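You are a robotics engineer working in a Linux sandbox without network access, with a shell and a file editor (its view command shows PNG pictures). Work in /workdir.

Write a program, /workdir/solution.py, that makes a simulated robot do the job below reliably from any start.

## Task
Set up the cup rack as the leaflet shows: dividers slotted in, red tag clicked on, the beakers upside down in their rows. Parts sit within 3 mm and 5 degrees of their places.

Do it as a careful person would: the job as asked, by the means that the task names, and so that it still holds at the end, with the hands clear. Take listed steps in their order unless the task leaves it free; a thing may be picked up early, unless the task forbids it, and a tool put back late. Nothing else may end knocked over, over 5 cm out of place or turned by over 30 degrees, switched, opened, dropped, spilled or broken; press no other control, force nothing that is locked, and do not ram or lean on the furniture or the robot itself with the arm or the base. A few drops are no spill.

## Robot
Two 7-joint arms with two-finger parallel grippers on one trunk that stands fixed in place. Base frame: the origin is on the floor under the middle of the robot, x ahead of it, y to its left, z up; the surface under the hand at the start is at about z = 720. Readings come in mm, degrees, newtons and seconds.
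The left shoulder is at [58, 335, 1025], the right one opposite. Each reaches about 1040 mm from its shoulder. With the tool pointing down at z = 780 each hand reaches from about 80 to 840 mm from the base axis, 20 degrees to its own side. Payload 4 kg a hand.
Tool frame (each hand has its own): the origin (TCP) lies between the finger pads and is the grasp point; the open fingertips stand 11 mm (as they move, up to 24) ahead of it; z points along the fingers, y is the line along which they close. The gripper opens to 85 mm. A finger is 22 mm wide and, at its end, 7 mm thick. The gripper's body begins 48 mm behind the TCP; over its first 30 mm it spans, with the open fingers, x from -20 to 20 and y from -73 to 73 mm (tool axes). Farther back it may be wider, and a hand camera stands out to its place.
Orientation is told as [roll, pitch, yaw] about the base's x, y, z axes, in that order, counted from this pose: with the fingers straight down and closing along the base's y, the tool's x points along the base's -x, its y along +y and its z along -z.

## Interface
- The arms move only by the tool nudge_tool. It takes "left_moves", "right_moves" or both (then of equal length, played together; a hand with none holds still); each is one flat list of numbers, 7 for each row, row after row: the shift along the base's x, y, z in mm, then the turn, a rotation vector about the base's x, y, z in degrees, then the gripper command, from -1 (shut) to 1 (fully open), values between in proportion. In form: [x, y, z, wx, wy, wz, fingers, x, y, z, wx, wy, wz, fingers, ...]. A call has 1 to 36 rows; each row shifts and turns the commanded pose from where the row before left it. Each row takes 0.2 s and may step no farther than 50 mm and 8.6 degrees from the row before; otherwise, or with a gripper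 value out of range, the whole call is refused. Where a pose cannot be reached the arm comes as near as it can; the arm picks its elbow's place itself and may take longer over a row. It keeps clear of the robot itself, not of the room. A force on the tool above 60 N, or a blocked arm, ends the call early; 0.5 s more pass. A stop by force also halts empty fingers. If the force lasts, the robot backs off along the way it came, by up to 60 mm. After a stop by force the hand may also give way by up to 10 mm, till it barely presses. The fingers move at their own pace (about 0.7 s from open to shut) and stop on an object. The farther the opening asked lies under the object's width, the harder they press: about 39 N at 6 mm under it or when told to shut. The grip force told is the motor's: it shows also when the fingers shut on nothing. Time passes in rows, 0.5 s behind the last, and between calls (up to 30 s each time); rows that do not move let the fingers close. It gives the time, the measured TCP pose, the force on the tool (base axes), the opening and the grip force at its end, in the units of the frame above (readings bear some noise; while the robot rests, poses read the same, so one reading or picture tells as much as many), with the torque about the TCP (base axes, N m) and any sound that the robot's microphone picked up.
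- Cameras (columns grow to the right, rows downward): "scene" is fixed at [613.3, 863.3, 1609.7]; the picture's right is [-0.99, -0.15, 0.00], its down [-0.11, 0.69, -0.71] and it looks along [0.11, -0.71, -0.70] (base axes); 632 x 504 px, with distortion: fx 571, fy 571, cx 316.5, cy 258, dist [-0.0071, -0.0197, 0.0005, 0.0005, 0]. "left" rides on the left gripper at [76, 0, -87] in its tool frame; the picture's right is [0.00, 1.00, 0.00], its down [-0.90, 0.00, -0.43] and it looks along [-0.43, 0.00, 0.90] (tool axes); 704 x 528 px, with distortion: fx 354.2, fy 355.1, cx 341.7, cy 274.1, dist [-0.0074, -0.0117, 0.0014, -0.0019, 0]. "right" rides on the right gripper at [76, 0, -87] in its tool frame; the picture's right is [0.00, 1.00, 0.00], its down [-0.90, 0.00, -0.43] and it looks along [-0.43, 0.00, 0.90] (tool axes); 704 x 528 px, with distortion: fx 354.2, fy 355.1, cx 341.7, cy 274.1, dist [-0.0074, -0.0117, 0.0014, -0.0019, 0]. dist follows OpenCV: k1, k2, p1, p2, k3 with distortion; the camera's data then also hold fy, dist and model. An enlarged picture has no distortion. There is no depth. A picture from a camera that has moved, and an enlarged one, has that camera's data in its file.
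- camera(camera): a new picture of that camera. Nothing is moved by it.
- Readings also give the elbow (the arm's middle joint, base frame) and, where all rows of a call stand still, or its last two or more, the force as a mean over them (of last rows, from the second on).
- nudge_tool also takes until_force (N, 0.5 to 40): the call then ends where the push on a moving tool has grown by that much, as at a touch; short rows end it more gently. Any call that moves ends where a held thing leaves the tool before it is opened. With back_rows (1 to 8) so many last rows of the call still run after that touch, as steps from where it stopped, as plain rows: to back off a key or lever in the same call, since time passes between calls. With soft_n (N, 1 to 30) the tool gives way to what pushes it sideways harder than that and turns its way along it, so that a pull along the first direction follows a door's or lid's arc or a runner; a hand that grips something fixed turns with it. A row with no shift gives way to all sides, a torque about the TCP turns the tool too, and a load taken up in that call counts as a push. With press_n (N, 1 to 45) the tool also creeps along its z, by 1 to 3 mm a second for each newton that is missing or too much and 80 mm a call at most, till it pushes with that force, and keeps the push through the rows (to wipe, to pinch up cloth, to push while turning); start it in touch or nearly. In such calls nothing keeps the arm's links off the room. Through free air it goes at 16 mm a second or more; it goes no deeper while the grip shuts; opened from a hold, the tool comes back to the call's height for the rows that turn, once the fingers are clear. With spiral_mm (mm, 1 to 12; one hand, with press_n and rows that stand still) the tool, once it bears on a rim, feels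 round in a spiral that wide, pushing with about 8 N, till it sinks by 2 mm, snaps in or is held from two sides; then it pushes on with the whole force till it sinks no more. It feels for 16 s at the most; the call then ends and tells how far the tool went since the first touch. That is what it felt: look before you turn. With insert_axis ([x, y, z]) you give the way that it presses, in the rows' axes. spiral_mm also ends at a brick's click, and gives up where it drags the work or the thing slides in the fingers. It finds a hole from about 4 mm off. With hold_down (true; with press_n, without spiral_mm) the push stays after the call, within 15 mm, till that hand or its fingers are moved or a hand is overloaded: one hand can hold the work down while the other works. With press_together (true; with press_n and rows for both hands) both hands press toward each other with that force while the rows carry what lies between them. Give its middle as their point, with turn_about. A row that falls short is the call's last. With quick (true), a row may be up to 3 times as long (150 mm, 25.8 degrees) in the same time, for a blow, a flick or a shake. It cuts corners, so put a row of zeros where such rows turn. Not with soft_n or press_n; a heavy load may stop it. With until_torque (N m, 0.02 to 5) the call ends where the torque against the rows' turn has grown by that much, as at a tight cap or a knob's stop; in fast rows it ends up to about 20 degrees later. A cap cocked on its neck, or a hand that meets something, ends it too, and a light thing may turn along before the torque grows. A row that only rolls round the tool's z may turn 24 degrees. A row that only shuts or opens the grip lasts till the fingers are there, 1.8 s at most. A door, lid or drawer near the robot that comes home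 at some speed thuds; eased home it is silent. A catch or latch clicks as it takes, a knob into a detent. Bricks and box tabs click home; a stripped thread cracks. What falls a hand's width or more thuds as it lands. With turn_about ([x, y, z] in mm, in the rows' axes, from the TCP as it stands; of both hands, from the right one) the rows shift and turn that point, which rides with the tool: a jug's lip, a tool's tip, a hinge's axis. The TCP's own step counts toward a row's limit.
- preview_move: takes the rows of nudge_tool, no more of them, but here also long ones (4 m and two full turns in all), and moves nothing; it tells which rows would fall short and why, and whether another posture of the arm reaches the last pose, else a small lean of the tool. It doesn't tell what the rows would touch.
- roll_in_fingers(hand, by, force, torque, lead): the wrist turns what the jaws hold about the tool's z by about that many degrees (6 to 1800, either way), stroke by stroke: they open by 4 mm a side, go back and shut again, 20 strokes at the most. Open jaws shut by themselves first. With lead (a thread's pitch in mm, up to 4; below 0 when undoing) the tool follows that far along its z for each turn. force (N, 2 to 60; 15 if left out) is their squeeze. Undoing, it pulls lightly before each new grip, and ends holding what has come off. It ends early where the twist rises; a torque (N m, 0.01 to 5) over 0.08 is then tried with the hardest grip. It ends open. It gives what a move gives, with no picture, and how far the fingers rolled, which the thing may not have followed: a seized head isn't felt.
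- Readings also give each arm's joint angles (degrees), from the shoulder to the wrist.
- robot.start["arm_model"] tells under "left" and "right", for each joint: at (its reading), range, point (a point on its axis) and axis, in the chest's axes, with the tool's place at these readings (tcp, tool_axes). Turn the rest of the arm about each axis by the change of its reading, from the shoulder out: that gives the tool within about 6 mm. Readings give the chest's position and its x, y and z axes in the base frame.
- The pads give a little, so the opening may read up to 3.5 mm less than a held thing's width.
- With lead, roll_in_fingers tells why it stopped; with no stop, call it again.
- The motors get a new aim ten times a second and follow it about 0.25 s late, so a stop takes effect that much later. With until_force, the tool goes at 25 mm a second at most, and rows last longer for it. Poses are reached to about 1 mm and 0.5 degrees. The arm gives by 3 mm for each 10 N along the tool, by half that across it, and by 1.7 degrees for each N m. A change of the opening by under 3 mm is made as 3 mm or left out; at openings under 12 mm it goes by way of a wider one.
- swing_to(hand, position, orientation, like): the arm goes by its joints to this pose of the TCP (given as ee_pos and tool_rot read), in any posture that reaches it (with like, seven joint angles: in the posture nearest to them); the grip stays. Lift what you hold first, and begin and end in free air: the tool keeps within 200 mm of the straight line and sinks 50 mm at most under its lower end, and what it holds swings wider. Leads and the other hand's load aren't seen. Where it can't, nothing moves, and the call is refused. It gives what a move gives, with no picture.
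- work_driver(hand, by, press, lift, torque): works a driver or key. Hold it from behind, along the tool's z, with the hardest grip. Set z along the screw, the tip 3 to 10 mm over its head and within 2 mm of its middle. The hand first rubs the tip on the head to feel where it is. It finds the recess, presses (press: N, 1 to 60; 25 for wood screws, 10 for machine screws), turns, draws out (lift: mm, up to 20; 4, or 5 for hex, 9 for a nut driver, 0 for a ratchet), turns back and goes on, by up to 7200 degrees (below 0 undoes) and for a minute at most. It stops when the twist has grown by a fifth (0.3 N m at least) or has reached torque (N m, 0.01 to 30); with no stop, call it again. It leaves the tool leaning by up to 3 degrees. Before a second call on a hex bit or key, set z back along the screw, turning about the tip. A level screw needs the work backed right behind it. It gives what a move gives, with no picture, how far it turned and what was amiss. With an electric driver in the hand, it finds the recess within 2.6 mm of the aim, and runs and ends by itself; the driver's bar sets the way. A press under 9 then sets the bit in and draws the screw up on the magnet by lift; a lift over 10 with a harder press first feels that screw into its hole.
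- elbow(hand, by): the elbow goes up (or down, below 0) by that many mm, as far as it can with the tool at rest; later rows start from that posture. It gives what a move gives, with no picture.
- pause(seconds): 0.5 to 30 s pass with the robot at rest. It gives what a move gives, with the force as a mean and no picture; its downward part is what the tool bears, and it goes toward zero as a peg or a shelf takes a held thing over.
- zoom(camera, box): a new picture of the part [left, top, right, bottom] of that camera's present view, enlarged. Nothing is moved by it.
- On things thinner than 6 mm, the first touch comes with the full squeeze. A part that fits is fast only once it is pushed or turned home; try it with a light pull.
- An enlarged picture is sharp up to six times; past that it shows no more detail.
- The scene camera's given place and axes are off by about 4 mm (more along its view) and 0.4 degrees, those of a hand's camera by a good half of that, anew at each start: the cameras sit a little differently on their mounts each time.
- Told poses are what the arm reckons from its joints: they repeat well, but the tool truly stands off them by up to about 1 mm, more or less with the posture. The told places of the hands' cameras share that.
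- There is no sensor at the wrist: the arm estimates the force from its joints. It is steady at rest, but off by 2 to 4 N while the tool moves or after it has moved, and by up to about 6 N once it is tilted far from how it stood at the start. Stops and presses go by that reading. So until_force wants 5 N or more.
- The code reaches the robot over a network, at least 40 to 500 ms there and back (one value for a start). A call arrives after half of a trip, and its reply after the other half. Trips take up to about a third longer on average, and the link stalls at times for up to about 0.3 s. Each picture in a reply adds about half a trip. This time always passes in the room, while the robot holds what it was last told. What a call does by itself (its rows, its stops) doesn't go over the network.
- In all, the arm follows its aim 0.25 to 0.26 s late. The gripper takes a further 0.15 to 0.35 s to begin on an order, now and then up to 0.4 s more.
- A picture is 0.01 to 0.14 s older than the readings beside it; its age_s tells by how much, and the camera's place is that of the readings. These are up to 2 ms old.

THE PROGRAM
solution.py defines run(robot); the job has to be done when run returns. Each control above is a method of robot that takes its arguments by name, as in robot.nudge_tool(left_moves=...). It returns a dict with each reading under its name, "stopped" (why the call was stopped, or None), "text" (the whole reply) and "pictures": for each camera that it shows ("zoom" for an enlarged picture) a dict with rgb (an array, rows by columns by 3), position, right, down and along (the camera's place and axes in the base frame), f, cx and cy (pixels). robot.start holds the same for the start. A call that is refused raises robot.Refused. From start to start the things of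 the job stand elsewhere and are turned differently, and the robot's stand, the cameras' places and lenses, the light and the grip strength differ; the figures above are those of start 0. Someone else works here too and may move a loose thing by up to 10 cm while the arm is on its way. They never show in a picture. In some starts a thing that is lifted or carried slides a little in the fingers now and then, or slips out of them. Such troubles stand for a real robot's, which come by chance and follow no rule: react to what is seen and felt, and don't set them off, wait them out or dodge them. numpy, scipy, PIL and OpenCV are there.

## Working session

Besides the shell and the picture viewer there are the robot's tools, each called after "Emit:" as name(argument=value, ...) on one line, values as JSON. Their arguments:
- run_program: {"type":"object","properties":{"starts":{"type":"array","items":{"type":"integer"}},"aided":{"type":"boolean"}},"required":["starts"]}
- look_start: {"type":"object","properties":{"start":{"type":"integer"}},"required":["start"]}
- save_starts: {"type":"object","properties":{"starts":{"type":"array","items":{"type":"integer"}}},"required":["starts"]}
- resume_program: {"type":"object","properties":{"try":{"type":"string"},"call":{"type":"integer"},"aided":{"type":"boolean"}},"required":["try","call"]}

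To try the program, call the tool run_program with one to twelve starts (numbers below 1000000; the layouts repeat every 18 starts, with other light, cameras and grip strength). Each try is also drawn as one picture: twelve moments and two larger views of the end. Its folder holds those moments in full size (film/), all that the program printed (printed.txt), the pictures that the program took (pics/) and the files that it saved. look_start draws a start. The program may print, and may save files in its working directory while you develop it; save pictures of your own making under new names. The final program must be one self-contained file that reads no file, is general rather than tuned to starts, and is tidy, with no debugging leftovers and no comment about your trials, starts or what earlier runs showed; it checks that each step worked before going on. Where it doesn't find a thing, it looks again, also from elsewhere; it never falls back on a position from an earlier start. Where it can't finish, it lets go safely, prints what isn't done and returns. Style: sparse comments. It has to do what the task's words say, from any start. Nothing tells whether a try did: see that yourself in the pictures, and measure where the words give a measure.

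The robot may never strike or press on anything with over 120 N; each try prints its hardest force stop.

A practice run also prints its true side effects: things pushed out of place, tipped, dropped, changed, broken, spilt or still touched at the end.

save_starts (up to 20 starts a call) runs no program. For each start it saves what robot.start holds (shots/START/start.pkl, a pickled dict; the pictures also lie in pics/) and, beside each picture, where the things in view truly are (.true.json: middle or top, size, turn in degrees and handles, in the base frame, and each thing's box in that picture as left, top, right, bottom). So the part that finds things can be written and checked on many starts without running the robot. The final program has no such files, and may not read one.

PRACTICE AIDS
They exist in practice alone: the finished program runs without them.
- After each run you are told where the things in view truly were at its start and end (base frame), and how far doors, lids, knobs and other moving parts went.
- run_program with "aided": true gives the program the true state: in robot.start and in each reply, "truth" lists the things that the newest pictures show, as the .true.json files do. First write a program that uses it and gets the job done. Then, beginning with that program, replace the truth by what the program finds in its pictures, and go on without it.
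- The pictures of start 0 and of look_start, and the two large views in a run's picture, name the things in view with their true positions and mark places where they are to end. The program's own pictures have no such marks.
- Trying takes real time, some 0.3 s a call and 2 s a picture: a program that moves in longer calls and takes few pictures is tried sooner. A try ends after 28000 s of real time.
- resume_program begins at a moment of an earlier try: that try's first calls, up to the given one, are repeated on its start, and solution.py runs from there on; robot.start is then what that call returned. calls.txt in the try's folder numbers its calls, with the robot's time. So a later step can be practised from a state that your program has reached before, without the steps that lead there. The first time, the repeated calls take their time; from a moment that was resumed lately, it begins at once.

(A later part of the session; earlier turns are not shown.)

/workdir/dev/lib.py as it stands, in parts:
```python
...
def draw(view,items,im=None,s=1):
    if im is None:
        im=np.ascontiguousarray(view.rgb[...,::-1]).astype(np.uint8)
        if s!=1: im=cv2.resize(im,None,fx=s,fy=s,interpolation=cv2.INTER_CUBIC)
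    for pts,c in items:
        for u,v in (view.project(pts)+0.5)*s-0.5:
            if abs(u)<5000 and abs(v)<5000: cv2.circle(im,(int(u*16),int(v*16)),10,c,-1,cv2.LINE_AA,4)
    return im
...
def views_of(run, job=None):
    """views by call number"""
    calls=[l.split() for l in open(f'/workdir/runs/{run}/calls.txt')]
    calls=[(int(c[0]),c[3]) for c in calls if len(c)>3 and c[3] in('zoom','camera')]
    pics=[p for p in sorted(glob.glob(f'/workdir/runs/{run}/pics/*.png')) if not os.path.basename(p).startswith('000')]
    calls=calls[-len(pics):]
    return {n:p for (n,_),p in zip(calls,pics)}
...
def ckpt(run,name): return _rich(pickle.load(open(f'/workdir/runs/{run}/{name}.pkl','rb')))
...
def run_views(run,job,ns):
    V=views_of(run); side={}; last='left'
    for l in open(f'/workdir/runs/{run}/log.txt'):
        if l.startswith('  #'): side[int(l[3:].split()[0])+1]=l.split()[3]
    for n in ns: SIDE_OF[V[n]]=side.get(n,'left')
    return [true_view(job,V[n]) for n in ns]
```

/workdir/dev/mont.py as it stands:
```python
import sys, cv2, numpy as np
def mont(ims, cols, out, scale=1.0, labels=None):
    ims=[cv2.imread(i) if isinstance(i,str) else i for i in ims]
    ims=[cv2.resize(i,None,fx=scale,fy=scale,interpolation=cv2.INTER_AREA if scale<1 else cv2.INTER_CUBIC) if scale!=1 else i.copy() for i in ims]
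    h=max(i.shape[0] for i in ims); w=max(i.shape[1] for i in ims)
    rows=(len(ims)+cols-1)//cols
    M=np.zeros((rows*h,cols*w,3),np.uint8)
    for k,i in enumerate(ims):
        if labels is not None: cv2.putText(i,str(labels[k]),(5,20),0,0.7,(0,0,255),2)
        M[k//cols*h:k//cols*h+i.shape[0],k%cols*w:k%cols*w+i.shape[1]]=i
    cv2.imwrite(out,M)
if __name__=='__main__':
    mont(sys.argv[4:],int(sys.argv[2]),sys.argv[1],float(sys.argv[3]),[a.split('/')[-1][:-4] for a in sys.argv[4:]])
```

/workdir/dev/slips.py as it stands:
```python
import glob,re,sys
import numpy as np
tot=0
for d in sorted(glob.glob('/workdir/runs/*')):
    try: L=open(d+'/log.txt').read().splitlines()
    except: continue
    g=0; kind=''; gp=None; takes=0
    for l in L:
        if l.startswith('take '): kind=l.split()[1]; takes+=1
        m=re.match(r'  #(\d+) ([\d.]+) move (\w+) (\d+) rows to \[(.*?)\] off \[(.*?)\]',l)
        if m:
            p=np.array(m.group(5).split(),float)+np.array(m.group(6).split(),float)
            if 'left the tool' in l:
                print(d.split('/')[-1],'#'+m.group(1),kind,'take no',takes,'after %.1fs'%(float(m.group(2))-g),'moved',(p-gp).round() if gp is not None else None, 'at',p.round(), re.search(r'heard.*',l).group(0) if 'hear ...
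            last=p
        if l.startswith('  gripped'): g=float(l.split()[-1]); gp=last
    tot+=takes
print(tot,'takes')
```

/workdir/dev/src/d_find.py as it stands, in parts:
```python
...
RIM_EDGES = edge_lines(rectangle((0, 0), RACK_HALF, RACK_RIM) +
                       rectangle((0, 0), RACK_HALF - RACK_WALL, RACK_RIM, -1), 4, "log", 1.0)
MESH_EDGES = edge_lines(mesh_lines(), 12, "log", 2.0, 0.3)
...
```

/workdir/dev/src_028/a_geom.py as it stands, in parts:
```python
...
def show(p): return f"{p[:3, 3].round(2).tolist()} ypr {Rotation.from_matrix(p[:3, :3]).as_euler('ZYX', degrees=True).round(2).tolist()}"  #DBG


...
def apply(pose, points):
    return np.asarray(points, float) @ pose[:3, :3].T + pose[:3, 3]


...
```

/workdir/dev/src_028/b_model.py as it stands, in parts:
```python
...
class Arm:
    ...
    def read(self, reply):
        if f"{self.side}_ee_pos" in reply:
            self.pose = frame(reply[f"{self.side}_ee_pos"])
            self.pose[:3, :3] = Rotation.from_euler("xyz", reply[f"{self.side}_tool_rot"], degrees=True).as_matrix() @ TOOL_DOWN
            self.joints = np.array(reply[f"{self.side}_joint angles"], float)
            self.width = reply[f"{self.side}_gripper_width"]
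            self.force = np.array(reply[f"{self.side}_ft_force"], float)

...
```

```bash
cd /workdir; python3 dev/rep.py 029_ | cut -c1-240; python3 dev/slips.py | grep 029_
```

```text
== 029_start100   #363 638.5 m
    TROUBLE white beaker 1: it is not where it was taken to be
    TRUE 0.8 68.7 0.9 69.3 0.7 1.0 1.3 1.5 2.6 2.5 1.5 1.5
    bl0.1/z0.2(0.73) fl0.3/z0.2(0.75) rs0.8/z0.9 ms0.4/z0.3(0.74) ls0.5/z0.3(0.78) rt0.3/z0.7 b0.7 b1.1 b1.4 b2.0 b1.2 g1.1 g0.9 g0.7 g1.3 w1.7 w1.1 w0.4 w0.7 b0.4 b0.7 b1.2 b1.4 g0.8 g0.8 g1.0 g1.5 w2.1 w1.4 w0.4 w0.5
== 029_start101   #376 598.2 m
      held [-0.24, -1.76, -4.04] ypr [0.29, 1.14, 0.23] share 0.92 views 2
      held [0.31, -0.4, -1.83] ypr [0.3, -0.39, -4.71] share 0.94 views 2
      held [1.74, 1.11, -5.88] ypr [0.0, 0.0, -0.0] share 0.96 views 1
      held [1.61, 0.95, -4.2] ypr [0.0, 0.0, -0.0] share 1.00 views 1
    TRUE 1.1 68.0 0.4 68.8 1.0 0.6 1.1 0.9 0.9 1.7 1.4 1.5
    bl0.2/z0.1(0.78) fl0.2/z0.5 rs1.1/z0.5 ms0.2/z0.3 ls0.6/z0.5 SPIRAL rt0.8/z1.8 b0.8 b0.1 b0.5 b1.7 g1.3 g2.4 g2.4 g0.6 g1.1 g0.8 w0.3 w1.7 w1.1 w0.8 b1.0 b0.3 b0.9 b2.1 g0.6(0.78) g0.5(0.79) g1.4 g1.4 w0.2 w1.4 w1.1 w1.3
== 029_start102   #831 1789.4 
    TROUBLE red tag: the fingers did not close on it
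      held [1.6, 3.69, 0.26] ypr [-0.0, 0.0, -0.0] share 1.00 views 1
    TROUBLE green beaker 3: the rack is no longer where it was
    TROUBLE green beaker 3: it does not go in
    TROUBLE green beaker 3: the rack is no longer where it was
    TROUBLE white beaker 3: the rack is no longer where it was
    TROUBLE white beaker 3: the rack is no longer where it was
    TROUBLE white beaker 3: the rack is no longer where it was
    TROUBLE white beaker 3: the rack is no longer where it was
    TROUBLE white beaker 3: the rack is no longer where it was
    TROUBLE white beaker 3: the rack is no longer where it was
    slip after 4.8 s
      #776 1660.3 move right 14 rows to [654.3 -54.  860.3] off [-1.4  0.1 -0.6] 0.21 w 35.3 F [0.7 0.8 4.1]   stopped in row 14 (right hand): the held thing left the tool; the commanded pose is now the m
    TRUE 68.4 1.6 1.4 67.6 0.9 0.9 1.5 1.4 1.0 1.6 2.2 1.8
    bl1.0/z0.1(0.77) fl0.3/z0.5(0.75) rs1.0/z-1.1 ms0.5/z0.8 ls0.4/z0.6 rt0.6/z2.4 b0.7 b0.8 b1.0 b0.8 g2.1 g1.2 g1.3 g2.7 g0.8 g2.3 g1.1 w0.9 w0.9 w1.8 w1.5 b0.4 b1.1 b1.4 b0.9 g0.9 g1.5 g0.9 g1.2 w0.9 w1.0 w1.3 w1.0
== 029_start103   #356 724.3 m
    TRUE 68.7 0.7 1.5 69.3 0.9 0.7 1.2 1.3 1.0 1.0 0.5 0.4
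    bl0.4/z0.1(0.75) fl0.2/z-0.3(0.73) rs0.7/z-0.5(0.69) ms0.1/z0.6(0.78) ls0.1/z0.3 rt0.2/z1.1 b1.3 b1.0 b1.4 b1.4 g1.0 g0.9 g0.7 g1.5 w1.0 w0.3 w0.8 w0.4 b1.6 b0.7 b1.0 b2.0 g0.7 g0.7(0.78) g0.5 g1.7 w0.9 w0.4 w1.1 w1.1
== 029_start104   #366 697.5 m
    TRUE 68.1 0.6 1.3 67.7 1.2 1.0 1.3 1.6 1.9 1.6 0.5 0.5
    bl0.8/z-0.4(0.65) fl0.8/z0.3(0.73) rs0.5/z0.2 ms0.1/z-0.2 ls0.5/z0.4 rt0.4/z1.5 b1.6 b0.2 b1.8 b0.4 g0.6 g0.9 g1.1 g0.6 w1.0 w1.4 w0.6 w0.4 b2.1 b0.8 b1.8 b0.8 g0.9(0.79) g1.3 g1.1 g1.2(0.78) w1.0 w1.3(0.77) w0.7(0.78) w0.9
== 029_start105   #452 987.9 m
    slip after 3.4 s
      #16 36.9 move right 18 rows to [ 602.6 -470.4  837.7] off [170.  237.9  -1.1] 85.28 w 0.0 F [-2.   0.  -0.9]   stopped in row 4 (right hand): the held thing left the tool; the commanded pose is now 
      held [3.79, 0.58, -0.25] ypr [0.37, -0.19, 0.26] share 0.98 views 2
    slip after 3.9 s
      #322 738.6 move right 12 rows to [ 496.3 -523.4  860.4] off [-49.1 -70.1  -0.4] 12.93 w 36.8 F [-2.   0.4  0.4]   stopped in row 8 (right hand): the held thing left the tool; the commanded pose is n
      held [-2.71, 1.34, -12.47] ypr [0.0, -0.0, 0.0] share 0.97 views 1
      held [-3.48, -0.97, -4.91] ypr [0.0, -0.0, 0.0] share 0.95 views 1
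      held [3.81, 1.27, 1.4] ypr [-0.0, 0.0, -0.0] share 1.00 views 1
      held [3.59, -0.77, 1.17] ypr [-0.0, 0.0, -0.0] share 1.00 views 1
    TRUE 69.3 0.9 0.8 69.2 0.8 0.6 1.1 0.9 1.7 0.4 1.6 0.5
    bl0.2/z0.2(0.78) fl0.4/z0.5(0.76) rs0.2/z0.9 ms0.3/z0.4 ls0.1/z0.1 rt0.2/z1.2 b0.9 b1.0 b1.0 b1.1 g1.0 g0.3 g1.2 g5.0 g0.3 w1.0 w1.3 w1.7 w2.0 w1.2 b0.6 b0.6 b0.9 b1.6 g0.9 g0.5 g1.5 g0.8 w0.4 w1.0 w1.5 w1.4
== 029_start106   #361 664.2 m
    TRUE 1.4 68.7 0.7 68.7 0.7 0.5 1.6 0.6 1.3 0.5 1.6 0.6
    bl0.5/z-0.2(0.64) fl0.8/z0.1(0.77) rs0.3/z0.0 ms0.3/z0.6 ls0.2/z0.8(0.78) rt0.3/z1.1 b1.0 b1.1 b0.5 b0.8 g2.0 g0.3 g0.6 g0.8 g0.8 w1.4 w1.0 w1.3 w0.5 b1.0 b1.2 b1.0 b1.0 g0.6 g0.4 g1.0 g0.7 w0.9 w1.0 w1.3 w0.8
== 029_start107   #553 1162.1 
      held [-0.48, -0.67, -14.1] ypr [0.1, -0.94, 0.48] share 0.68 views 2
    TROUBLE middle short divider: it is not to be seen in its place
      held [2.31, 1.47, 11.78] ypr [0.11, 1.65, -0.19] share 0.49 views 2
      held [-1.46, -0.66, -11.47] ypr [-0.09, 0.12, 0.02] share 0.68 views 2
    TROUBLE red tag: the fingers did not close on it
    slip after 4.2 s
      #217 514.4 move right 16 rows to [771.4 -11.2 859.3] off [ -61.4 -222.2    1.2] 21.38 w 35.0 F [-0.6  1.3 -1.7]   stopped in row 7 (right hand): the held thing left the tool; the commanded pose is n
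      held [1.93, 0.25, -4.03] ypr [0.0, 0.0, -0.0] share 0.96 views 1
    TROUBLE brown beaker 4: it was not found
    TRUE 1.4 67.6 68.1 0.5 1.1 1.5 1.8 2.1 2.2 2.6 0.0 1.1
    bl0.9/z0.1(0.72) fl0.3/z0.1(0.73) rs0.6/z1.0 ms0.1/z3.6(0.45) SPIRAL ms0.5/z0.1(0.77) ls0.2/z0.6(0.74) rt0.3/z1.1 b2.3 b1.3 b0.4 b0.4 b0.6 g0.9 g1.5 g2.0 g2.3 g1.5 g1.5 w3.0 w1.9 w1.8 w0.5 w1.5 b1.1 b0.6 b0.7 b0.8 g0.6 g1.3 g1.7 g2.0 w1
== 029_start108   #824 3063.3 
      held [1.1, 0.71, -3.88] ypr [0.01, 0.39, 0.08] share 0.90 views 2
    slip after 3.0 s
      #261 458.6 move right 11 rows to [720.4  -5.  880.4] off [  27.  -146.7   -0.1] 12.26 w 37.2 F [ 0.5  0.  -0.2]   stopped in row 5 (right hand): the held thing left the tool; the commanded pose is n
    slip after 2.9 s
      #324 557.8 move right 15 rows to [651.7  63.6 870.4] off [ -32.1 -182.5   -0.2] 21.71 w 36.3 F [ 0.3 -1.4 -0.4]   stopped in row 7 (right hand): the held thing left the tool; the commanded pose is n
      #325 558.9 move right 1 rows to [ 619.6 -118.9  870.2] off [-0.1  0.  -0.2] 0.10 w 56.3 F [ 0.6 -1.6  0.4]    heard: crash
    TROUBLE white beaker 4: it was not found
    TROUBLE white beaker 4: it was not found
    TROUBLE white beaker 4: it was not found
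    bl0.5/z0.1(0.72) fl0.6/z0.1(0.76) rs0.5/z0.5 ms0.3/z0.6 ls0.5/z0.6 rt0.2/z0.9 b0.1 b0.5 b1.7 b0.6 g0.3 g0.1 g0.4 g1.0 w0.1 w0.9 w0.9
    ['stopped: the white beaker 4 could not be put in', 'Traceback', 'not done: white beaker 4']
029_start102 #776 white take no 31 after 4.8s moved [ 38. 247.  67.] at [653. -54. 860.] 
029_start105 #16 long take no 1 after 3.4s moved [-22. -29.  59.] at [ 773. -232.  837.] 
029_start105 #322 green take no 16 after 3.9s moved [70. 99. 59.] at [ 447. -594.  860.] 
029_start107 #217 brown take no 10 after 4.2s moved [28. 97. 59.] at [ 710. -233.  860.] 
029_start108 #261 green take no 14 after 3.0s moved [-6. 35. 80.] at [ 747. -152.  880.] 
029_start108 #324 white take no 18 after 2.9s moved [12. 70. 70.] at [ 620. -119.  870.] 
```

View /workdir/runs/029_start108/film.png

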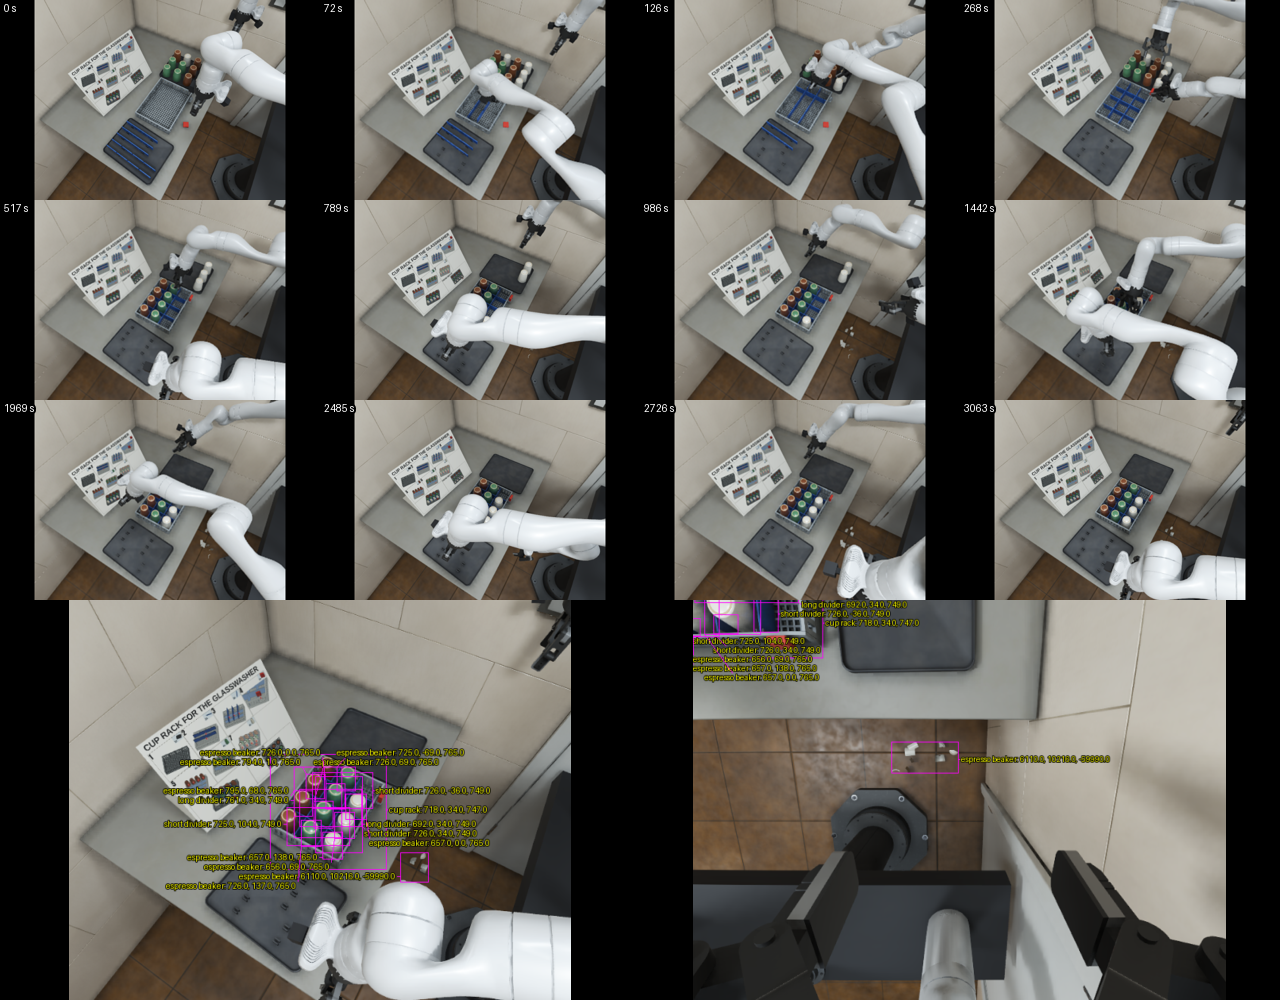

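```bash
cd /workdir && grep -n -B9 -m2 "rack is no longer" runs/029_start102/log.txt | cut -c1-200; grep -n -B4 "white beaker 3: the rack is no longer" runs/029_start102/log.txt | grep -v " move " | cut -c1-200
```

```text
387-  held [-0.74, -0.62, -0.26] ypr [0.0, 0.0, -0.0] share 0.99 views 1
388-  #297 545.2 move right 3 rows to [722.4 -53.2 846.2] off [-0.2 -0.2 -0. ] 0.28 w 47.3 F [ 0.8  1.4 -1.1] q [ 26.  58.  12.  50. -13.  61.  15.]   
389-  #298 547.8 move right 10 rows to [722.4 -53.2 800.2] off [-0.1 -0.8 -0.7] 0.34 w 47.3 F [1.4 1.4 0.6] q [ 26.  61.  11.  53. -13.  56.  16.] {'until_force': 8}  
390-  #299 548.6 move right 1 rows to [722.5 -52.7 800.2] off [-0.3  0.4  0.7] 0.34 w 47.3 F [0.6 1.6 0.4] q [ 26.  61.  11.  53. -13.  56.  16.]   
391-  #300 549.9 move right 2 rows to [722.5 -52.7 791.2] off [-0.6 -0.1  4.4] 0.28 w 47.3 F [0.4 0.2 1.6] q [ 26.  61.  11.  53. -13.  55.  16.] {'until_force': 7} stopped in row 2 (right hand): the 
392-  #301 551.1 move right 1 rows to [721.9 -52.8 795.6] off [0.1 0.  0. ] 0.00 w 58.3 F [0.2 0.3 1.8] q [ 26.  61.  11.  53. -13.  55.  16.]   
393-  #302 552.2 move right 3 rows to [721.8 -52.7 825.6] off [-0.1  0.  -1. ] 0.10 w 58.3 F [0.1 0.2 0.8] q [ 26.  59.  11.  52. -13.  58.  15.]   
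394-  #303 553.1 move right 1 rows to [721.8 -52.7 847.1] off [-0.1 -0.9 -0.6] 0.10 w 58.3 F [-0.5  0.9 -0.4] q [ 26.  58.  11.  50. -13.  61.  15.]   
395-  rack [716.4, -6.53, 713.89] ypr [-89.9, 0.01, -0.05] share 0.42
396:TROUBLE green beaker 3: the rack is no longer where it was
--
549-  #466 979.7 move right 43 rows to [ 707.9 -250.3  847.7] off [ 0.9  0.3 -0.4] 0.54 w 58.3 F [0.  1.  2.4] q [-15.  50. -32.  81.  24.  36.  10.]   
550-take green right cost 6.0 [715.04, -246.24, 763.0] ypr [-165.44, -0.0, 0.0] -> [717.61, -242.61, 756.46] ypr [-165.44, -0.0, 0.0] share 0.97 hold [7.9, 2.12, 36.24] ypr [-165.0, -22.0, -180.0] 47
551-  #468 980.7 move right 1 rows to [ 710.5 -246.6  822.7] off [1.3 0.1 0.4] 0.59 w 58.3 F [0.6 0.9 2.1] q [-14.  52. -30.  81.  24.  33.  10.]   
552-  #469 982.5 move right 6 rows to [ 710.5 -246.6  792.7] off [0.5 0.2 0.2] 0.56 w 58.3 F [0.1 1.2 1.6] q [-13.  54. -29.  82.  25.  29.   9.] {'until_force': 8}  
553-  #470 983.8 move right 1 rows to [ 710.5 -246.6  792.7] off [1.1 0.9 0.3] 0.65 w 47.3 F [-0.9  0.9  2.7] q [-13.  54. -29.  82.  25.  29.   9.]   
554-  gripped at 983.8
555-  #471 985.1 move right 3 rows to [ 710.5 -246.6  807.7] off [1.4 0.  0.1] 0.56 w 47.3 F [-0.5  1.3  0.2] q [-14.  53. -30.  82.  25.  31.  10.] {'until_force': 25}  
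556-  #472 988.0 move right 11 rows to [720.1 -56.  859.2] off [ 0.5 -0.  -0.5] 0.35 w 46.3 F [ 1.3  0.8 -0.4] q [  9.  53. -25.  67.  25.  42.  -6.]   
557-  rack [723.43, -24.84, 721.53] ypr [-89.95, -0.22, 0.06] share 0.45
558:TROUBLE green beaker 3: the rack is no longer where it was
787-  gripped at 1436.8
790-  rack [729.05, -14.18, 716.77] ypr [-89.82, -0.17, 0.22] share 0.42
791:TROUBLE white beaker 3: the rack is no longer where it was
--
809-  gripped at 1473.2
812-  rack [728.9, -14.15, 717.32] ypr [-90.02, -0.02, -0.04] share 0.45
813:TROUBLE white beaker 3: the rack is no longer where it was
--
831-  gripped at 1509.4
834-  rack [728.8, -14.06, 716.64] ypr [-89.82, -0.06, 0.23] share 0.44
835:TROUBLE white beaker 3: the rack is no longer where it was
--
853-  gripped at 1544.9
856-  rack [729.01, -14.21, 716.64] ypr [-89.84, -0.15, 0.23] share 0.44
857:TROUBLE white beaker 3: the rack is no longer where it was
--
875-  gripped at 1582.2
878-  rack [728.89, -13.93, 717.0] ypr [-89.82, -0.13, 0.23] share 0.44
879:TROUBLE white beaker 3: the rack is no longer where it was
--
897-  gripped at 1618.8
900-  rack [728.92, -13.61, 716.85] ypr [-89.79, -0.14, 0.21] share 0.45
901:TROUBLE white beaker 3: the rack is no longer where it was
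```

```bash
cd /workdir && sed -n '/seated right short/,/seated red tag/p' runs/029_start107/log.txt | cut -c1-250 | sed 's/q \[[^]]*\]//' | head -150
```

```text
seated right short divider [-0.05, -0.59, 1.02] ypr [0.14, -0.03, 0.35] share 0.83
CHECKPOINT 73
  #74 153.2 move left 12 rows to [745.1 131.  847.7] off [ 0.4 -0.2  0.4] 0.11 w 20.1 F [ 3.6 -0.9  2. ]    
take short left cost 3.5 [755.23, 128.78, 746.98] ypr [-12.14, 0.0, -0.0] -> [755.55, 128.44, 747.03] ypr [-11.91, 0.0, -0.0] share 1.00 hold [-10.35, 0.0, 29.2] ypr [0.0, -25.0, 180.0] 3
  #76 154.6 move left 1 rows to [745.4 130.6 806.2] off [-0.  -0.1 -0.3] 0.23 w 20.1 F [ 2.1 -1.3  1.6]    
  #77 156.6 move left 6 rows to [745.4 130.6 776.2] off [-0.  -0.5 -0. ] 0.23 w 20.1 F [1.7 0.5 2. ]  {'until_force': 8}  
  #78 157.9 move left 1 rows to [745.4 130.6 776.2] off [ 0.1 -0.1 -0. ] 0.34 w 2.7 F [1.1 0.9 2.4]    
  gripped at 157.9
  #79 159.2 move left 3 rows to [745.4 130.6 791.2] off [ 0.8 -0.3  0.6] 0.29 w 3.0 F [ 2.2 -1.   1. ]  {'until_force': 25}  
  #80 162.5 move left 13 rows to [ 716.4 -117.5  836.2] off [ 0.1  0.6 -0.6] 0.50 w 3.0 F [ 1.8 -1.3 -0.5]    
  side view (array([ 630.4, -275.1,  994.5]), np.float64(5.7)) now True 5.2
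  rack [726.97, -117.7, 719.05] ypr [-90.18, -0.17, -0.01] share 0.86
  rack [724.83, -113.68, 719.75] ypr [-89.88, 0.12, 0.05] share 0.76
  held [-0.48, -0.67, -14.1] ypr [0.1, -0.94, 0.48] share 0.68 views 2
  notches 0.0 -0.4
  #83 170.1 move left 1 rows to [ 717.9 -116.5  836.2] off [ 0.4 -0.3  0.1] 0.05 w 3.0 F [ 1.9 -0.8  0.7]    
  #84 172.8 move left 10 rows to [ 717.9 -116.5  789.5] off [ 0.9 -0.2  1.8] 0.20 w 2.7 F [1.9 0.3 4.8]  {'until_force': 8}  
  height -0.1654115802070919
  #85 174.0 move left 2 rows to [ 717.9 -116.5  783.5] off [ 0.9 -0.2  7.8] 0.18 w 2.7 F [-0.4  1.9 11.6]  {'until_force': 18}  
  #86 175.1 move left 2 rows to [ 717.9 -116.5  789.8] off [ 1.  -0.2  1.5] 0.18 w 2.7 F [2.  0.3 4.6]    
  #87 176.4 move left 1 rows to [ 717.9 -116.5  789.8] off [ 0.8 -0.3  0.3] 0.18 w 20.1 F [2.8 0.6 0.2]    
  #88 177.7 move left 3 rows to [ 717.8 -116.3  819.8] off [ 0.3 -0.2  0.6] 0.18 w 20.1 F [ 1.7 -0.9  0.7]    
  #89 178.6 move left 1 rows to [ 717.8 -116.3  848.1] off [ 0.9  0.1 -0.3] 0.20 w 20.1 F [ 3.8 -0.2  0.1]    
  rack [727.19, -117.83, 719.07] ypr [-90.19, -0.21, -0.0] share 0.88
  rack [724.83, -125.15, 719.85] ypr [-89.92, 0.03, -0.02] share 0.76
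seated middle short divider [0.04, -0.12, 3.57] ypr [0.04, 1.53, -0.13] share 0.45
TROUBLE middle short divider: it is not to be seen in its place
CHECKPOINT 91
  #92 187.7 move left 21 rows to [512.4 334.8 980. ] off [-0.8  0.   0.2] 0.10 w 20.1 F [ 2.1 -0.2  1.2]    
  #93 190.6 move right 11 rows to [ 678.  -133.9 1035.8] off [-0.5  0.3 -0.5] 0.44 w 85.1 F [-0.8  0.1 -0.4]    
  rack [725.75, -112.54, 718.95] ypr [-89.84, 0.14, 0.21] share 0.96
  #95 195.5 move left 8 rows to [ 699.3  182.9 1024.7] off [0.  0.8 0.4] 0.58 w 85.1 F [ 1.6 -0.8  1.2]    
  divider shares [np.float64(1.0), np.float64(0.75)]
noted [('short', 764, 166, 747)]
  divider shares [np.float64(0.69), np.float64(0.83), np.float64(1.0), np.float64(0.78)]
noted []
  #97 201.0 move left 5 rows to [767.3  22.8 899.6] off [0.1 0.1 1.5] 0.44 w 85.1 F [ 2.4 -0.7  1.9]    
  study short [722.16, -119.03, 749.1] ypr [-179.15, 1.78, -0.07] votes [0.4, 0.67] [49.3 67.8] eye [ 799.5    8.6 1012.8]
  #99 206.2 move right 6 rows to [ 690.  -275.2  899.8] off [-0.4 -0.3 -0.3] 0.30 w 85.1 F [-0.4  2.4  0.8]    
  study short [721.73, -116.57, 754.41] ypr [179.89, -0.04, -0.46] votes [0.41, 0.72] [50.1 73.1] eye [ 720.3 -268.7 1011.7]
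     [721.37, -116.18, 748.56] ypr [-179.99, 0.29, 0.06] ['0.97 0.0', '0.88 0.0']
  #101 219.0 move right 9 rows to [ 560.8 -119.3  895.3] off [-0.7 -0.3 -0.2] 0.44 w 85.1 F [-1.1  0.7  0.6]    
  study short [724.45, -115.82, 753.75] ypr [-179.97, 0.26, -0.52] votes [0.26, 0.47] [31.8 47.8] eye [ 567.6 -114.8 1011.6]
     [720.94, -115.18, 751.93] ypr [-179.86, 0.19, -0.82] ['0.98 0.0', '0.98 0.0']
  #103 235.6 move right 8 rows to [ 747.6 -160.9  900.4] off [-0.4  0.6 -0.1] 0.38 w 85.1 F [0.  0.2 2. ]    
  study short [732.47, -114.04, 752.48] ypr [0.32, -0.75, 1.33] votes [0.21, 0.38] [26.1 37.9] eye [ 779.1 -148.5 1010.9]
     [732.01, -114.79, 751.31] ypr [0.17, -0.13, 0.61] ['0.93 0.0', '0.93 0.0']
found short [732.01, -114.79, 747.97] ypr [0.17, -0.0, 0.0]  mouth 77.8046514313286
  #105 254.8 move right 4 rows to [ 725.7 -114.8  847.3] off [-0.9  0.4 -1.2] 0.44 w 20.5 F [-0.2  0.6 -0.4]    
take short right cost 1.6 [732.01, -114.79, 747.97] ypr [0.17, -0.0, 0.0] -> [732.01, -113.55, 748.0] ypr [0.18, -0.0, 0.0] share 1.00 hold [-6.34, 0.0, 30.67] ypr [0.0, -15.0, 180.0] 3
  #107 256.1 move right 1 rows to [ 725.7 -113.6  808.7] off [ 0.3 -0.   2. ] 0.25 w 20.5 F [0.4 0.  0.9]    
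  #108 258.7 move right 6 rows to [ 725.7 -113.6  778.7] off [-0.3 -0.4  0.1] 0.38 w 20.5 F [-0.8  1.8  0.2]  {'until_force': 8}  
  #109 260.2 move right 1 rows to [ 725.7 -113.6  778.7] off [-0.4 -1.2 -0.2] 0.45 w 2.7 F [ 0.4 -1.2  0.7]    
  gripped at 260.2
  #110 261.4 move right 2 rows to [ 725.7 -113.6  785.6] off [-0.1 -1.1 -0.5] 0.59 w 2.7 F [ 1.5 -2.3 -1.4]  {'until_force': 25}  
  #111 262.7 move right 3 rows to [ 719.2 -112.7  785.6] off [ 1.6 -1.   1.6] 0.23 w 2.7 F [ 2.7 -1.8 -0.4]    
  side view (array([674.9, 112.1, 890.2]), np.float64(6.3)) now True 12.4
  #112 265.9 move left 11 rows to [674.9 112.1 890.2] off [-0.2  0.4 -0.4] 0.47 w 85.1 F [ 1.2  0.1 -0.1]    
  rack [722.66, -111.37, 718.83] ypr [-89.73, 0.06, -0.25] share 0.84
  rack [722.16, -104.61, 719.2] ypr [-90.28, -0.06, 0.14] share 0.88
  held [2.31, 1.47, 11.78] ypr [0.11, 1.65, -0.19] share 0.49 views 2
  notches -0.5 -0.5
  #115 272.2 move right 1 rows to [ 713.  -114.   785.6] off [1.8 1.5 2.4] 0.23 w 2.7 F [5.4 1.7 2.9]    
  #116 273.1 move right 1 rows to [ 711.7 -115.1  785.6] off [2.3 2.  2.1] 0.11 w 2.7 F [5.8 1.6 0.4]    
  #117 274.9 move right 5 rows to [ 711.7 -115.1  764.3] off [ 2.5  2.6 14.1] 0.36 w 2.7 F [ 0.9 -0.8  0.3]  {'until_force': 8} stopped in row 5 (right hand): the force on the tool changed by as much as was asked
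  #118 292.2 move right 1 rows to [ 714.2 -112.5  778.4] off [-0.5 -1.  -0.3] 0.88 w 3.0 F [-2.9  7.1  7.1]  {'press_n': 12, 'spiral_mm': 3, 'insert_axis': [0.0, 0.0, -1.0]}  
  #119 300.2 move right 1 rows to [ 713.7 -113.5  778.1] off [-2.2  5.7  0.5] 1.96 w 2.7 F [ 1.1  1.2 -1.6]  {'press_n': 12, 'spiral_mm': 3, 'insert_axis': [0.0, 0.0, -1.0]} stopped in row 1 (right hand): it sank
  height inf
  #120 301.1 move right 1 rows to [ 711.5 -107.8  785.6] off [ 0.1  0.  -0.6] 0.10 w 2.7 F [ 2.1  3.  -2.5]    
  side view (array([668.5, 118.6, 899.9]), np.float64(5.6)) now True 4.9
  rack [713.86, -106.26, 718.85] ypr [-89.72, 0.12, -0.34] share 0.78
  rack [713.29, -110.57, 719.38] ypr [-90.22, -0.11, -0.01] share 0.83
  held [-1.46, -0.66, -11.47] ypr [-0.09, 0.12, 0.02] share 0.68 views 2
  notches 0.1 -0.3
  #123 306.0 move right 1 rows to [ 705.8 -108.3  785.6] off [ 2.  -2.3 -0.2] 0.39 w 2.7 F [ 5.1 -0.1 -1.4]    
  #124 306.9 move right 1 rows to [ 704.3 -106.6  785.6] off [ 2.7 -4.2  0.4] 0.37 w 2.7 F [ 3.7 -0.4  0.7]    
  #125 308.1 move right 2 rows to [ 704.3 -106.6  775.8] off [ 2.8 -3.8  2.3] 0.17 w 2.7 F [3.2 0.3 1.3]  {'until_force': 8}  
  height 0.301251225571491
  #126 309.2 move right 2 rows to [ 704.3 -106.6  769.8] off [ 2.9 -3.7  8.1] 0.03 w 2.7 F [-0.1 -1.2  9.3]  {'until_force': 18}  
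  #127 310.3 move right 2 rows to [ 704.3 -106.6  776.4] off [ 2.8 -3.7  1.5] 0.07 w 2.7 F [3.5 0.  1.3]    
  #128 312.1 move right 1 rows to [ 704.3 -106.6  776.4] off [ 2.8 -3.6  1.4] 0.10 w 20.1 F [-0.4  0.3 -1.1]    
  #129 313.4 move right 3 rows to [ 704.3 -106.6  806.4] off [-0.5 -3.9 -0.9] 0.12 w 20.1 F [ 1.6 -0.1 -1.2]    
  #130 314.3 move right 1 rows to [ 704.3 -106.6  806.4] off [-0.3 -0.2 -0.3] 0.20 w 20.1 F [1.1 0.4 1.9]    
  #131 315.3 move right 1 rows to [ 704.3 -106.6  847.3] off [-0.1  0.2 -1. ] 0.12 w 20.1 F [ 1.4  2.3 -1.1]    
  rack [709.34, -107.39, 719.04] ypr [-89.71, 0.02, 0.11] share 0.88
  rack [708.8, -111.87, 719.36] ypr [-90.1, -0.07, 0.05] share 0.81
seated middle short divider [-0.04, -0.47, 0.14] ypr [-0.02, 0.13, -0.23] share 0.77
CHECKPOINT 133
  #134 323.1 move right 12 rows to [ 485.3 -488.7  980. ] off [0.  0.2 1.1] 0.33 w 20.1 F [ 2.2  1.4 -0.3]    
  #135 326.6 move left 14 rows to [758.  167.4 847.3] off [-0.7  1.7 -0.5] 0.53 w 19.8 F [ 1.  -0.4  2.1]    
take short left cost 4.6 [764.23, 166.14, 747.07] ypr [-11.9, -0.0, -0.0] -> [763.58, 167.05, 747.17] ypr [-11.9, 0.0, -0.0] share 1.00 hold [-6.34, 0.0, 30.67] ypr [0.0, -15.0, 180.0] 3
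  #137 328.1 move left 1 rows to [757.4 168.4 807.8] off [-1.   1.1 -0.2] 0.45 w 19.8 F [ 1.9 -0.5  1.3]    
  #138 330.0 move left 6 rows to [757.4 168.4 777.8] off [-0.3  1.  -0.9] 0.45 w 19.8 F [ 1.7 -0.6  2.3]  {'until_force': 8}  
  #139 331.5 move left 1 rows to [757.4 168.4 777.8] off [-0.3  1.  -0.8] 0.45 w 2.7 F [ 1.7 -0.4  2.3]    
  gripped at 331.5
  #140 332.9 move left 3 rows to [757.4 168.4 792.8] off [-0.8  0.8 -0.5] 0.45 w 2.7 F [ 0.6 -1.  -0.3]  {'until_force': 25}  
  #141 336.2 move left 12 rows to [702.5 -38.4 837.7] off [-0.1  0.7 -0.6] 0.51 w 2.7 F [ 1.1 -0.8  1.9]    
  side view (array([ 657.3, -216.5,  995.4]), np.float64(5.7)) now False 3.9
  #142 339.7 move right 10 rows to [ 657.3 -216.5  995.4] off [ 0.9  1.5 -0.3] 0.41 w 85.1 F [-2.8  0.6 -1. ]    
  rack [710.77, -111.68, 719.28] ypr [-89.94, -0.02, -0.24] share 0.80
  rack [709.11, -107.97, 719.39] ypr [-89.68, -0.12, 0.18] share 0.76
  held [-0.62, -0.06, -1.3] ypr [0.12, 0.26, 0.36] share 0.97 views 2
  notches 1.5 -0.4
  #145 345.4 move left 2 rows to [704.6 -41.2 831.3] off [-0.2  0.6 -0.6] 0.41 w 2.7 F [ 0.2 -0.8  1. ]    
  #146 346.4 move left 1 rows to [704.8 -41.7 831.3] off [-0.5  1.1 -0.2] 0.41 w 2.7 F [ 0.1 -0.8  1.3]    
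  #147 349.3 move left 11 rows to [704.8 -41.7 777.3] off [-0.2  0.2  1.7] 0.41 w 2.7 F [ 0.3 -0.6  4.2]  {'until_force': 8}  
  height -0.2762343200444093
  #148 350.4 move left 2 rows to [704.8 -41.7 771.3] off [-0.1  0.   7.6] 0.38 w 2.7 F [-0.4  0.6 11.3]  {'until_force': 18}  
  #149 351.6 move left 2 rows to [704.8 -41.7 777.4] off [-0.2  0.3  1.4] 0.43 w 2.7 F [0.9 0.  4.7]    
  #150 352.9 move left 1 rows to [704.8 -41.7 777.4] off [-0.1  0.9 -0.4] 0.42 w 20.1 F [ 1.3 -0.2  0.5]    
  #151 354.2 move left 3 rows to [704.8 -41.7 807.4] off [-0.3  1.4 -0.3] 0.40 w 20.1 F [ 1.  -1.1  1.6]    
  #152 355.1 move left 1 rows to [704.8 -41.7 847.2] off [-0.6  0.5 -0.3] 0.46 w 20.1 F [ 2.6 -1.9 -1. ]    
  rack [710.96, -111.53, 718.7] ypr [-89.99, -0.17, -0.12] share 0.86
  rack [708.62, -108.4, 720.01] ypr [-89.69, 0.08, 0.03] share 0.87
seated left short divider [0.13, -0.2, 0.6] ypr [0.04, -0.18, 0.37] share 0.74
CHECKPOINT 154
  #155 362.4 move right 8 rows to [ 530.  -124.7  871.8] off [1.2 0.9 0.3] 0.24 w 85.1 F [ 0.  -1.2  0.2]    
  study tag [553.48, -48.59, 737.86] ypr [2.04, -42.31, -71.12] votes [1.08] [16.3] eye [ 557.1 -106.7  984.6]
  #157 367.2 move left 10 rows to [702.6  86.4 878.9] off [-0.1  0.2  0.4] 0.33 w 85.1 F [ 0.4 -1.   1. ]    
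  study tag [553.8, -47.51, 732.13] ypr [18.15, -24.28, -95.83] votes [0.87] [13.] eye [762.5  69.4 979.2]
     [553.46, -47.72, 725.66] ypr [-165.18, -0.35, -89.11] ['0.96 3.5', '0.96 -2.7', '0.95 -2.9', '0.95 -3.2']
found tag [553.46, -47.72, 726.0] ypr [14.82, 0.0, 90.0]  mouth 104.81934270340736
effort inf
efforts [[6.7 6.6 6.6 inf inf inf inf inf inf inf 7.8 6.3]
 [6.6 6.6 6.7 inf inf inf inf inf inf inf 7.9 6.3]
 [6.6 6.6 6.4 inf inf inf inf inf inf inf 6.2 6.3]
 [6.7 6.6 inf inf inf inf inf inf inf inf 6.1 6.3]]
  #159 385.9 move right 5 rows to [550.9 -48.4 847.3] off [1.  1.6 0.7] 0.32 w 35.7 F [0.  1.2 0. ]    
take tag right cost 10.9 [553.46, -47.72, 726.0] ypr [14.82, 0.0, 90.0] -> [553.44, -45.26, 725.98] ypr [14.09, 0.0, 90.0] share 0.99 hold [-2.62, 25.27, 0.0] ypr [15.0, 0.0, 90.0] 30.0
  #161 387.9 move right 2 rows to [550.9 -45.9 781.3] off [1.3 1.5 0.5] 0.43 w 43.7 F [ 1.3 -0.1  1.3]    
  #162 389.8 move right 6 rows to [550.9 -45.9 751.3] off [1.1 1.5 0.1] 0.43 w 43.7 F [0.7 0.7 1.1]  {'until_force': 8}  
  #163 391.3 move right 1 rows to [550.9 -45.9 751.3] off [1.  1.5 0.2] 0.43 w 30.0 F [0.6 0.9 1.3]    
  gripped at 391.3
  #164 392.6 move right 3 rows to [550.9 -45.9 766.3] off [0.7 1.1 0.2] 0.35 w 30.0 F [ 0.6  0.4 -0.3]  {'until_force': 25}  
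  #165 395.8 move right 12 rows to [558.7 -90.2 847.3] off [1.9 1.6 0.1] 0.14 w 30.0 F [-0.5 -1.1 -0.1]    
  #166 399.5 move right 4 rows to [560.5 -89.9 776.5] off [0.9 0.9 0.2] 0.11 w 30.0 F [1.6 0.4 1.8]  {'until_force': 10}  
  #167 401.5 move right 6 rows to [560.5 -89.9 749.5] off [1.3 1.2 1.9] 0.15 w 30.0 F [0.1 1.5 4.2]  {'until_force': 7}  
  #168 403.4 move right 1 rows to [560.5 -89.9 749.5] off [1.3 1.1 1.9] 0.15 w 42.9 F [0.8 1.5 0.1]    
  #169 404.9 move right 3 rows to [560.4 -89.9 779.5] off [1.1 1.  0.1] 0.15 w 42.9 F [ 0.3 -0.1  0.8]    
  #170 406.1 move right 2 rows to [560.4 -89.9 847.3] off [0.8 1.8 0.3] 0.15 w 42.9 F [-1.1  0.1 -0.4]    
  #171 409.0 move right 8 rows to [476.  -73.2 871.8] off [0.  1.6 0.6] 0.18 w 85.1 F [0.  0.9 0.7]    
  study tag [562.0, -87.4, 732.07] ypr [149.88, 18.84, 92.53] votes [1.19] [17.8] eye [503.1 -56.4 985.2]
  #173 414.6 move right 13 rows to [ 641.4 -289.6  872.3] off [0.9 1.4 0.2] 0.21 w 85.1 F [-0.9  1.7  0.1]    
  study tag [562.89, -88.08, 726.18] ypr [-120.4, -3.11, 89.35] votes [1.15] [17.2] eye [ 684.4 -299.2  980.7]
     [562.9, -87.79, 724.88] ypr [-30.4, -0.25, 90.33] ['1.00 4.3', '1.00 -2.0', '1.00 -2.5', '1.00 -2.8']
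found tag [562.9, -87.79, 726.0] ypr [-30.4, -0.0, 90.0]  mouth 59.60445225374818
effort 7.184729319586751
  #175 423.8 move right 26 rows to [ 555.4 -100.6  846.6] off [ 0.9  0.4 -0.6] 0.43 w 38.8 F [ 1.3  0.2 -1.3]    
take tag right cost 7.2 [562.9, -87.79, 726.0] ypr [-30.4, -0.0, 90.0] -> [565.62, -89.72, 725.68] ypr [-30.27, -0.0, 90.0] share 1.00 hold [0.0, 20.7, 14.88] ypr [-90.0, -48.0, -180.0] 30
  #177 425.5 move right 3 rows to [ 558.1 -102.6  776.4] off [ 1.1 -0.  -0.6] 0.38 w 38.8 F [-0.4  1.7  0.2]    
```

```bash
cd /workdir && ls runs/029_start107/fit_0[89]* runs/029_start107/fit_11*; python3 dev/mont.py /tmp/m.png 3 0.9 runs/029_start107/fit_081.jpg runs/029_start107/fit_082.jpg runs/029_start107/fit_090.jpg runs/029_start107/fit_091.jpg runs/029_start107/fit_113.jpg runs/029_start107/fit_114.jpg
```

```text
runs/029_start107/fit_081.jpg
runs/029_start107/fit_082.jpg
runs/029_start107/fit_090.jpg
runs/029_start107/fit_091.jpg
runs/029_start107/fit_094.jpg
runs/029_start107/fit_096.jpg
runs/029_start107/fit_098.jpg
runs/029_start107/fit_113.jpg
runs/029_start107/fit_114.jpg
```

View /tmp/m.png

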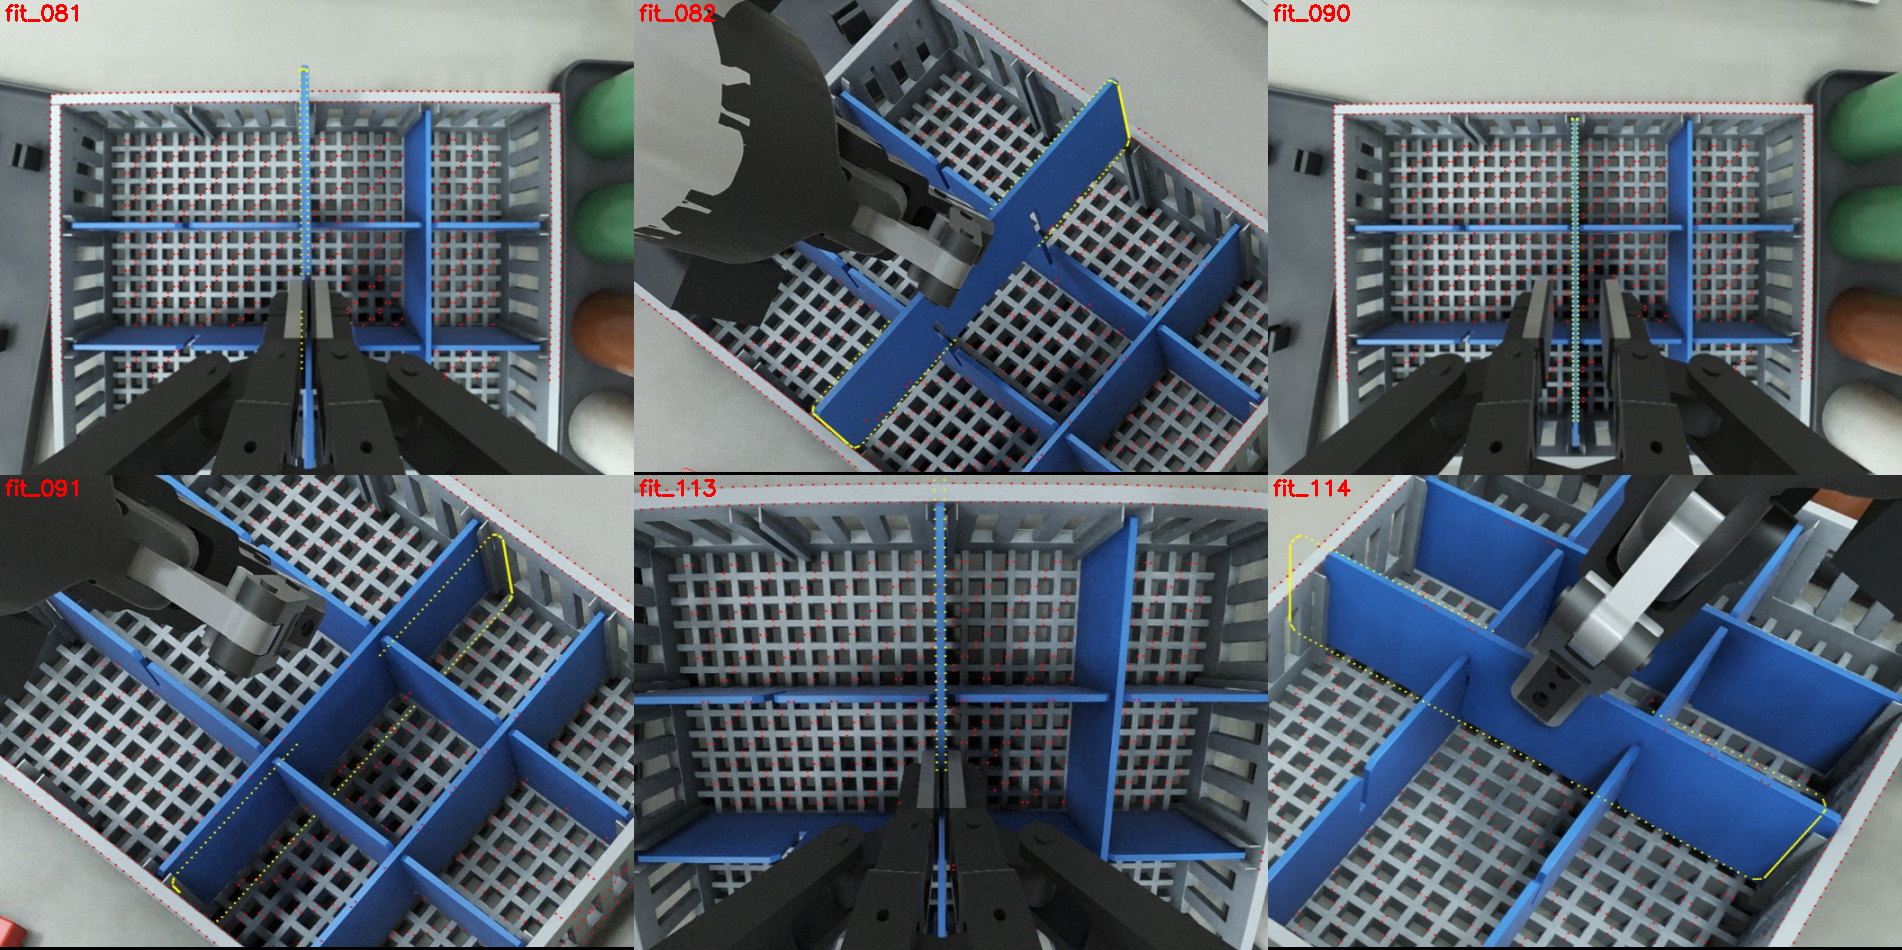

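```bash
cd /workdir && grep -n -B2 "rack is no longer" runs/029_start102/log.txt | grep "#" | cut -c1-60; ls runs/029_start102/fit_30* runs/029_start102/fit_66*  runs/029_start102/fit_67*; cat > /tmp/w6.py <<'E'
exec(open('/workdir/dev/lib.py').read())
V=views_of('029_start102')
print([n for n in V if 290<n<310 or 465<n<476 or 660<n<690])
E
python3 /tmp/w6.py
```

```text
394-  #303 553.1 move right 1 rows to [721.8 -52.7 847.1] of
556-  #472 988.0 move right 11 rows to [720.1 -56.  859.2] o
789-  #668 1441.7 move right 15 rows to [653.4 -54.5 860.4] 
811-  #686 1478.0 move right 15 rows to [654.  -53.9 860.3] 
833-  #704 1514.2 move right 15 rows to [654.1 -54.3 860.3] 
855-  #722 1549.8 move right 15 rows to [654.2 -54.2 860.3] 
877-  #740 1587.0 move right 15 rows to [654.2 -54.2 860.3] 
899-  #758 1623.6 move right 15 rows to [654.1 -54.1 860.4] 
runs/029_start102/fit_306.jpg
runs/029_start102/fit_308.jpg
runs/029_start102/fit_661.jpg
runs/029_start102/fit_663.jpg
runs/029_start102/fit_677.jpg
runs/029_start102/fit_679.jpg
[296, 304, 306, 308, 467, 473, 661, 663, 669, 677, 679, 681, 687]
```

```bash
cd /workdir && cat > /tmp/w6.py <<'E'
exec(open('/workdir/dev/lib.py').read())
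V=views_of('029_start102')
job=ckpt('029_start102','trouble_669'); fs=[]
rack=job.world.rack; print(show(rack))
for n,v in zip((296,304,473,669),run_views('029_start102',job,(296,304,473,669))):
    im=draw(v,[(apply(rack,RIM_EDGES.points),(0,0,255)),(apply(rack,MESH_EDGES.points),(0,255,255))])
    cv2.imwrite(f'/tmp/r{n}.png',im); fs.append(f'/tmp/r{n}.png')
os.system('python3 dev/mont.py /tmp/m.png 2 1.2 '+' '.join(fs))
E
python3 /tmp/w6.py
```

```text
[726.35, -17.78, 711.4] ypr [-89.84, -0.21, 0.11]
```

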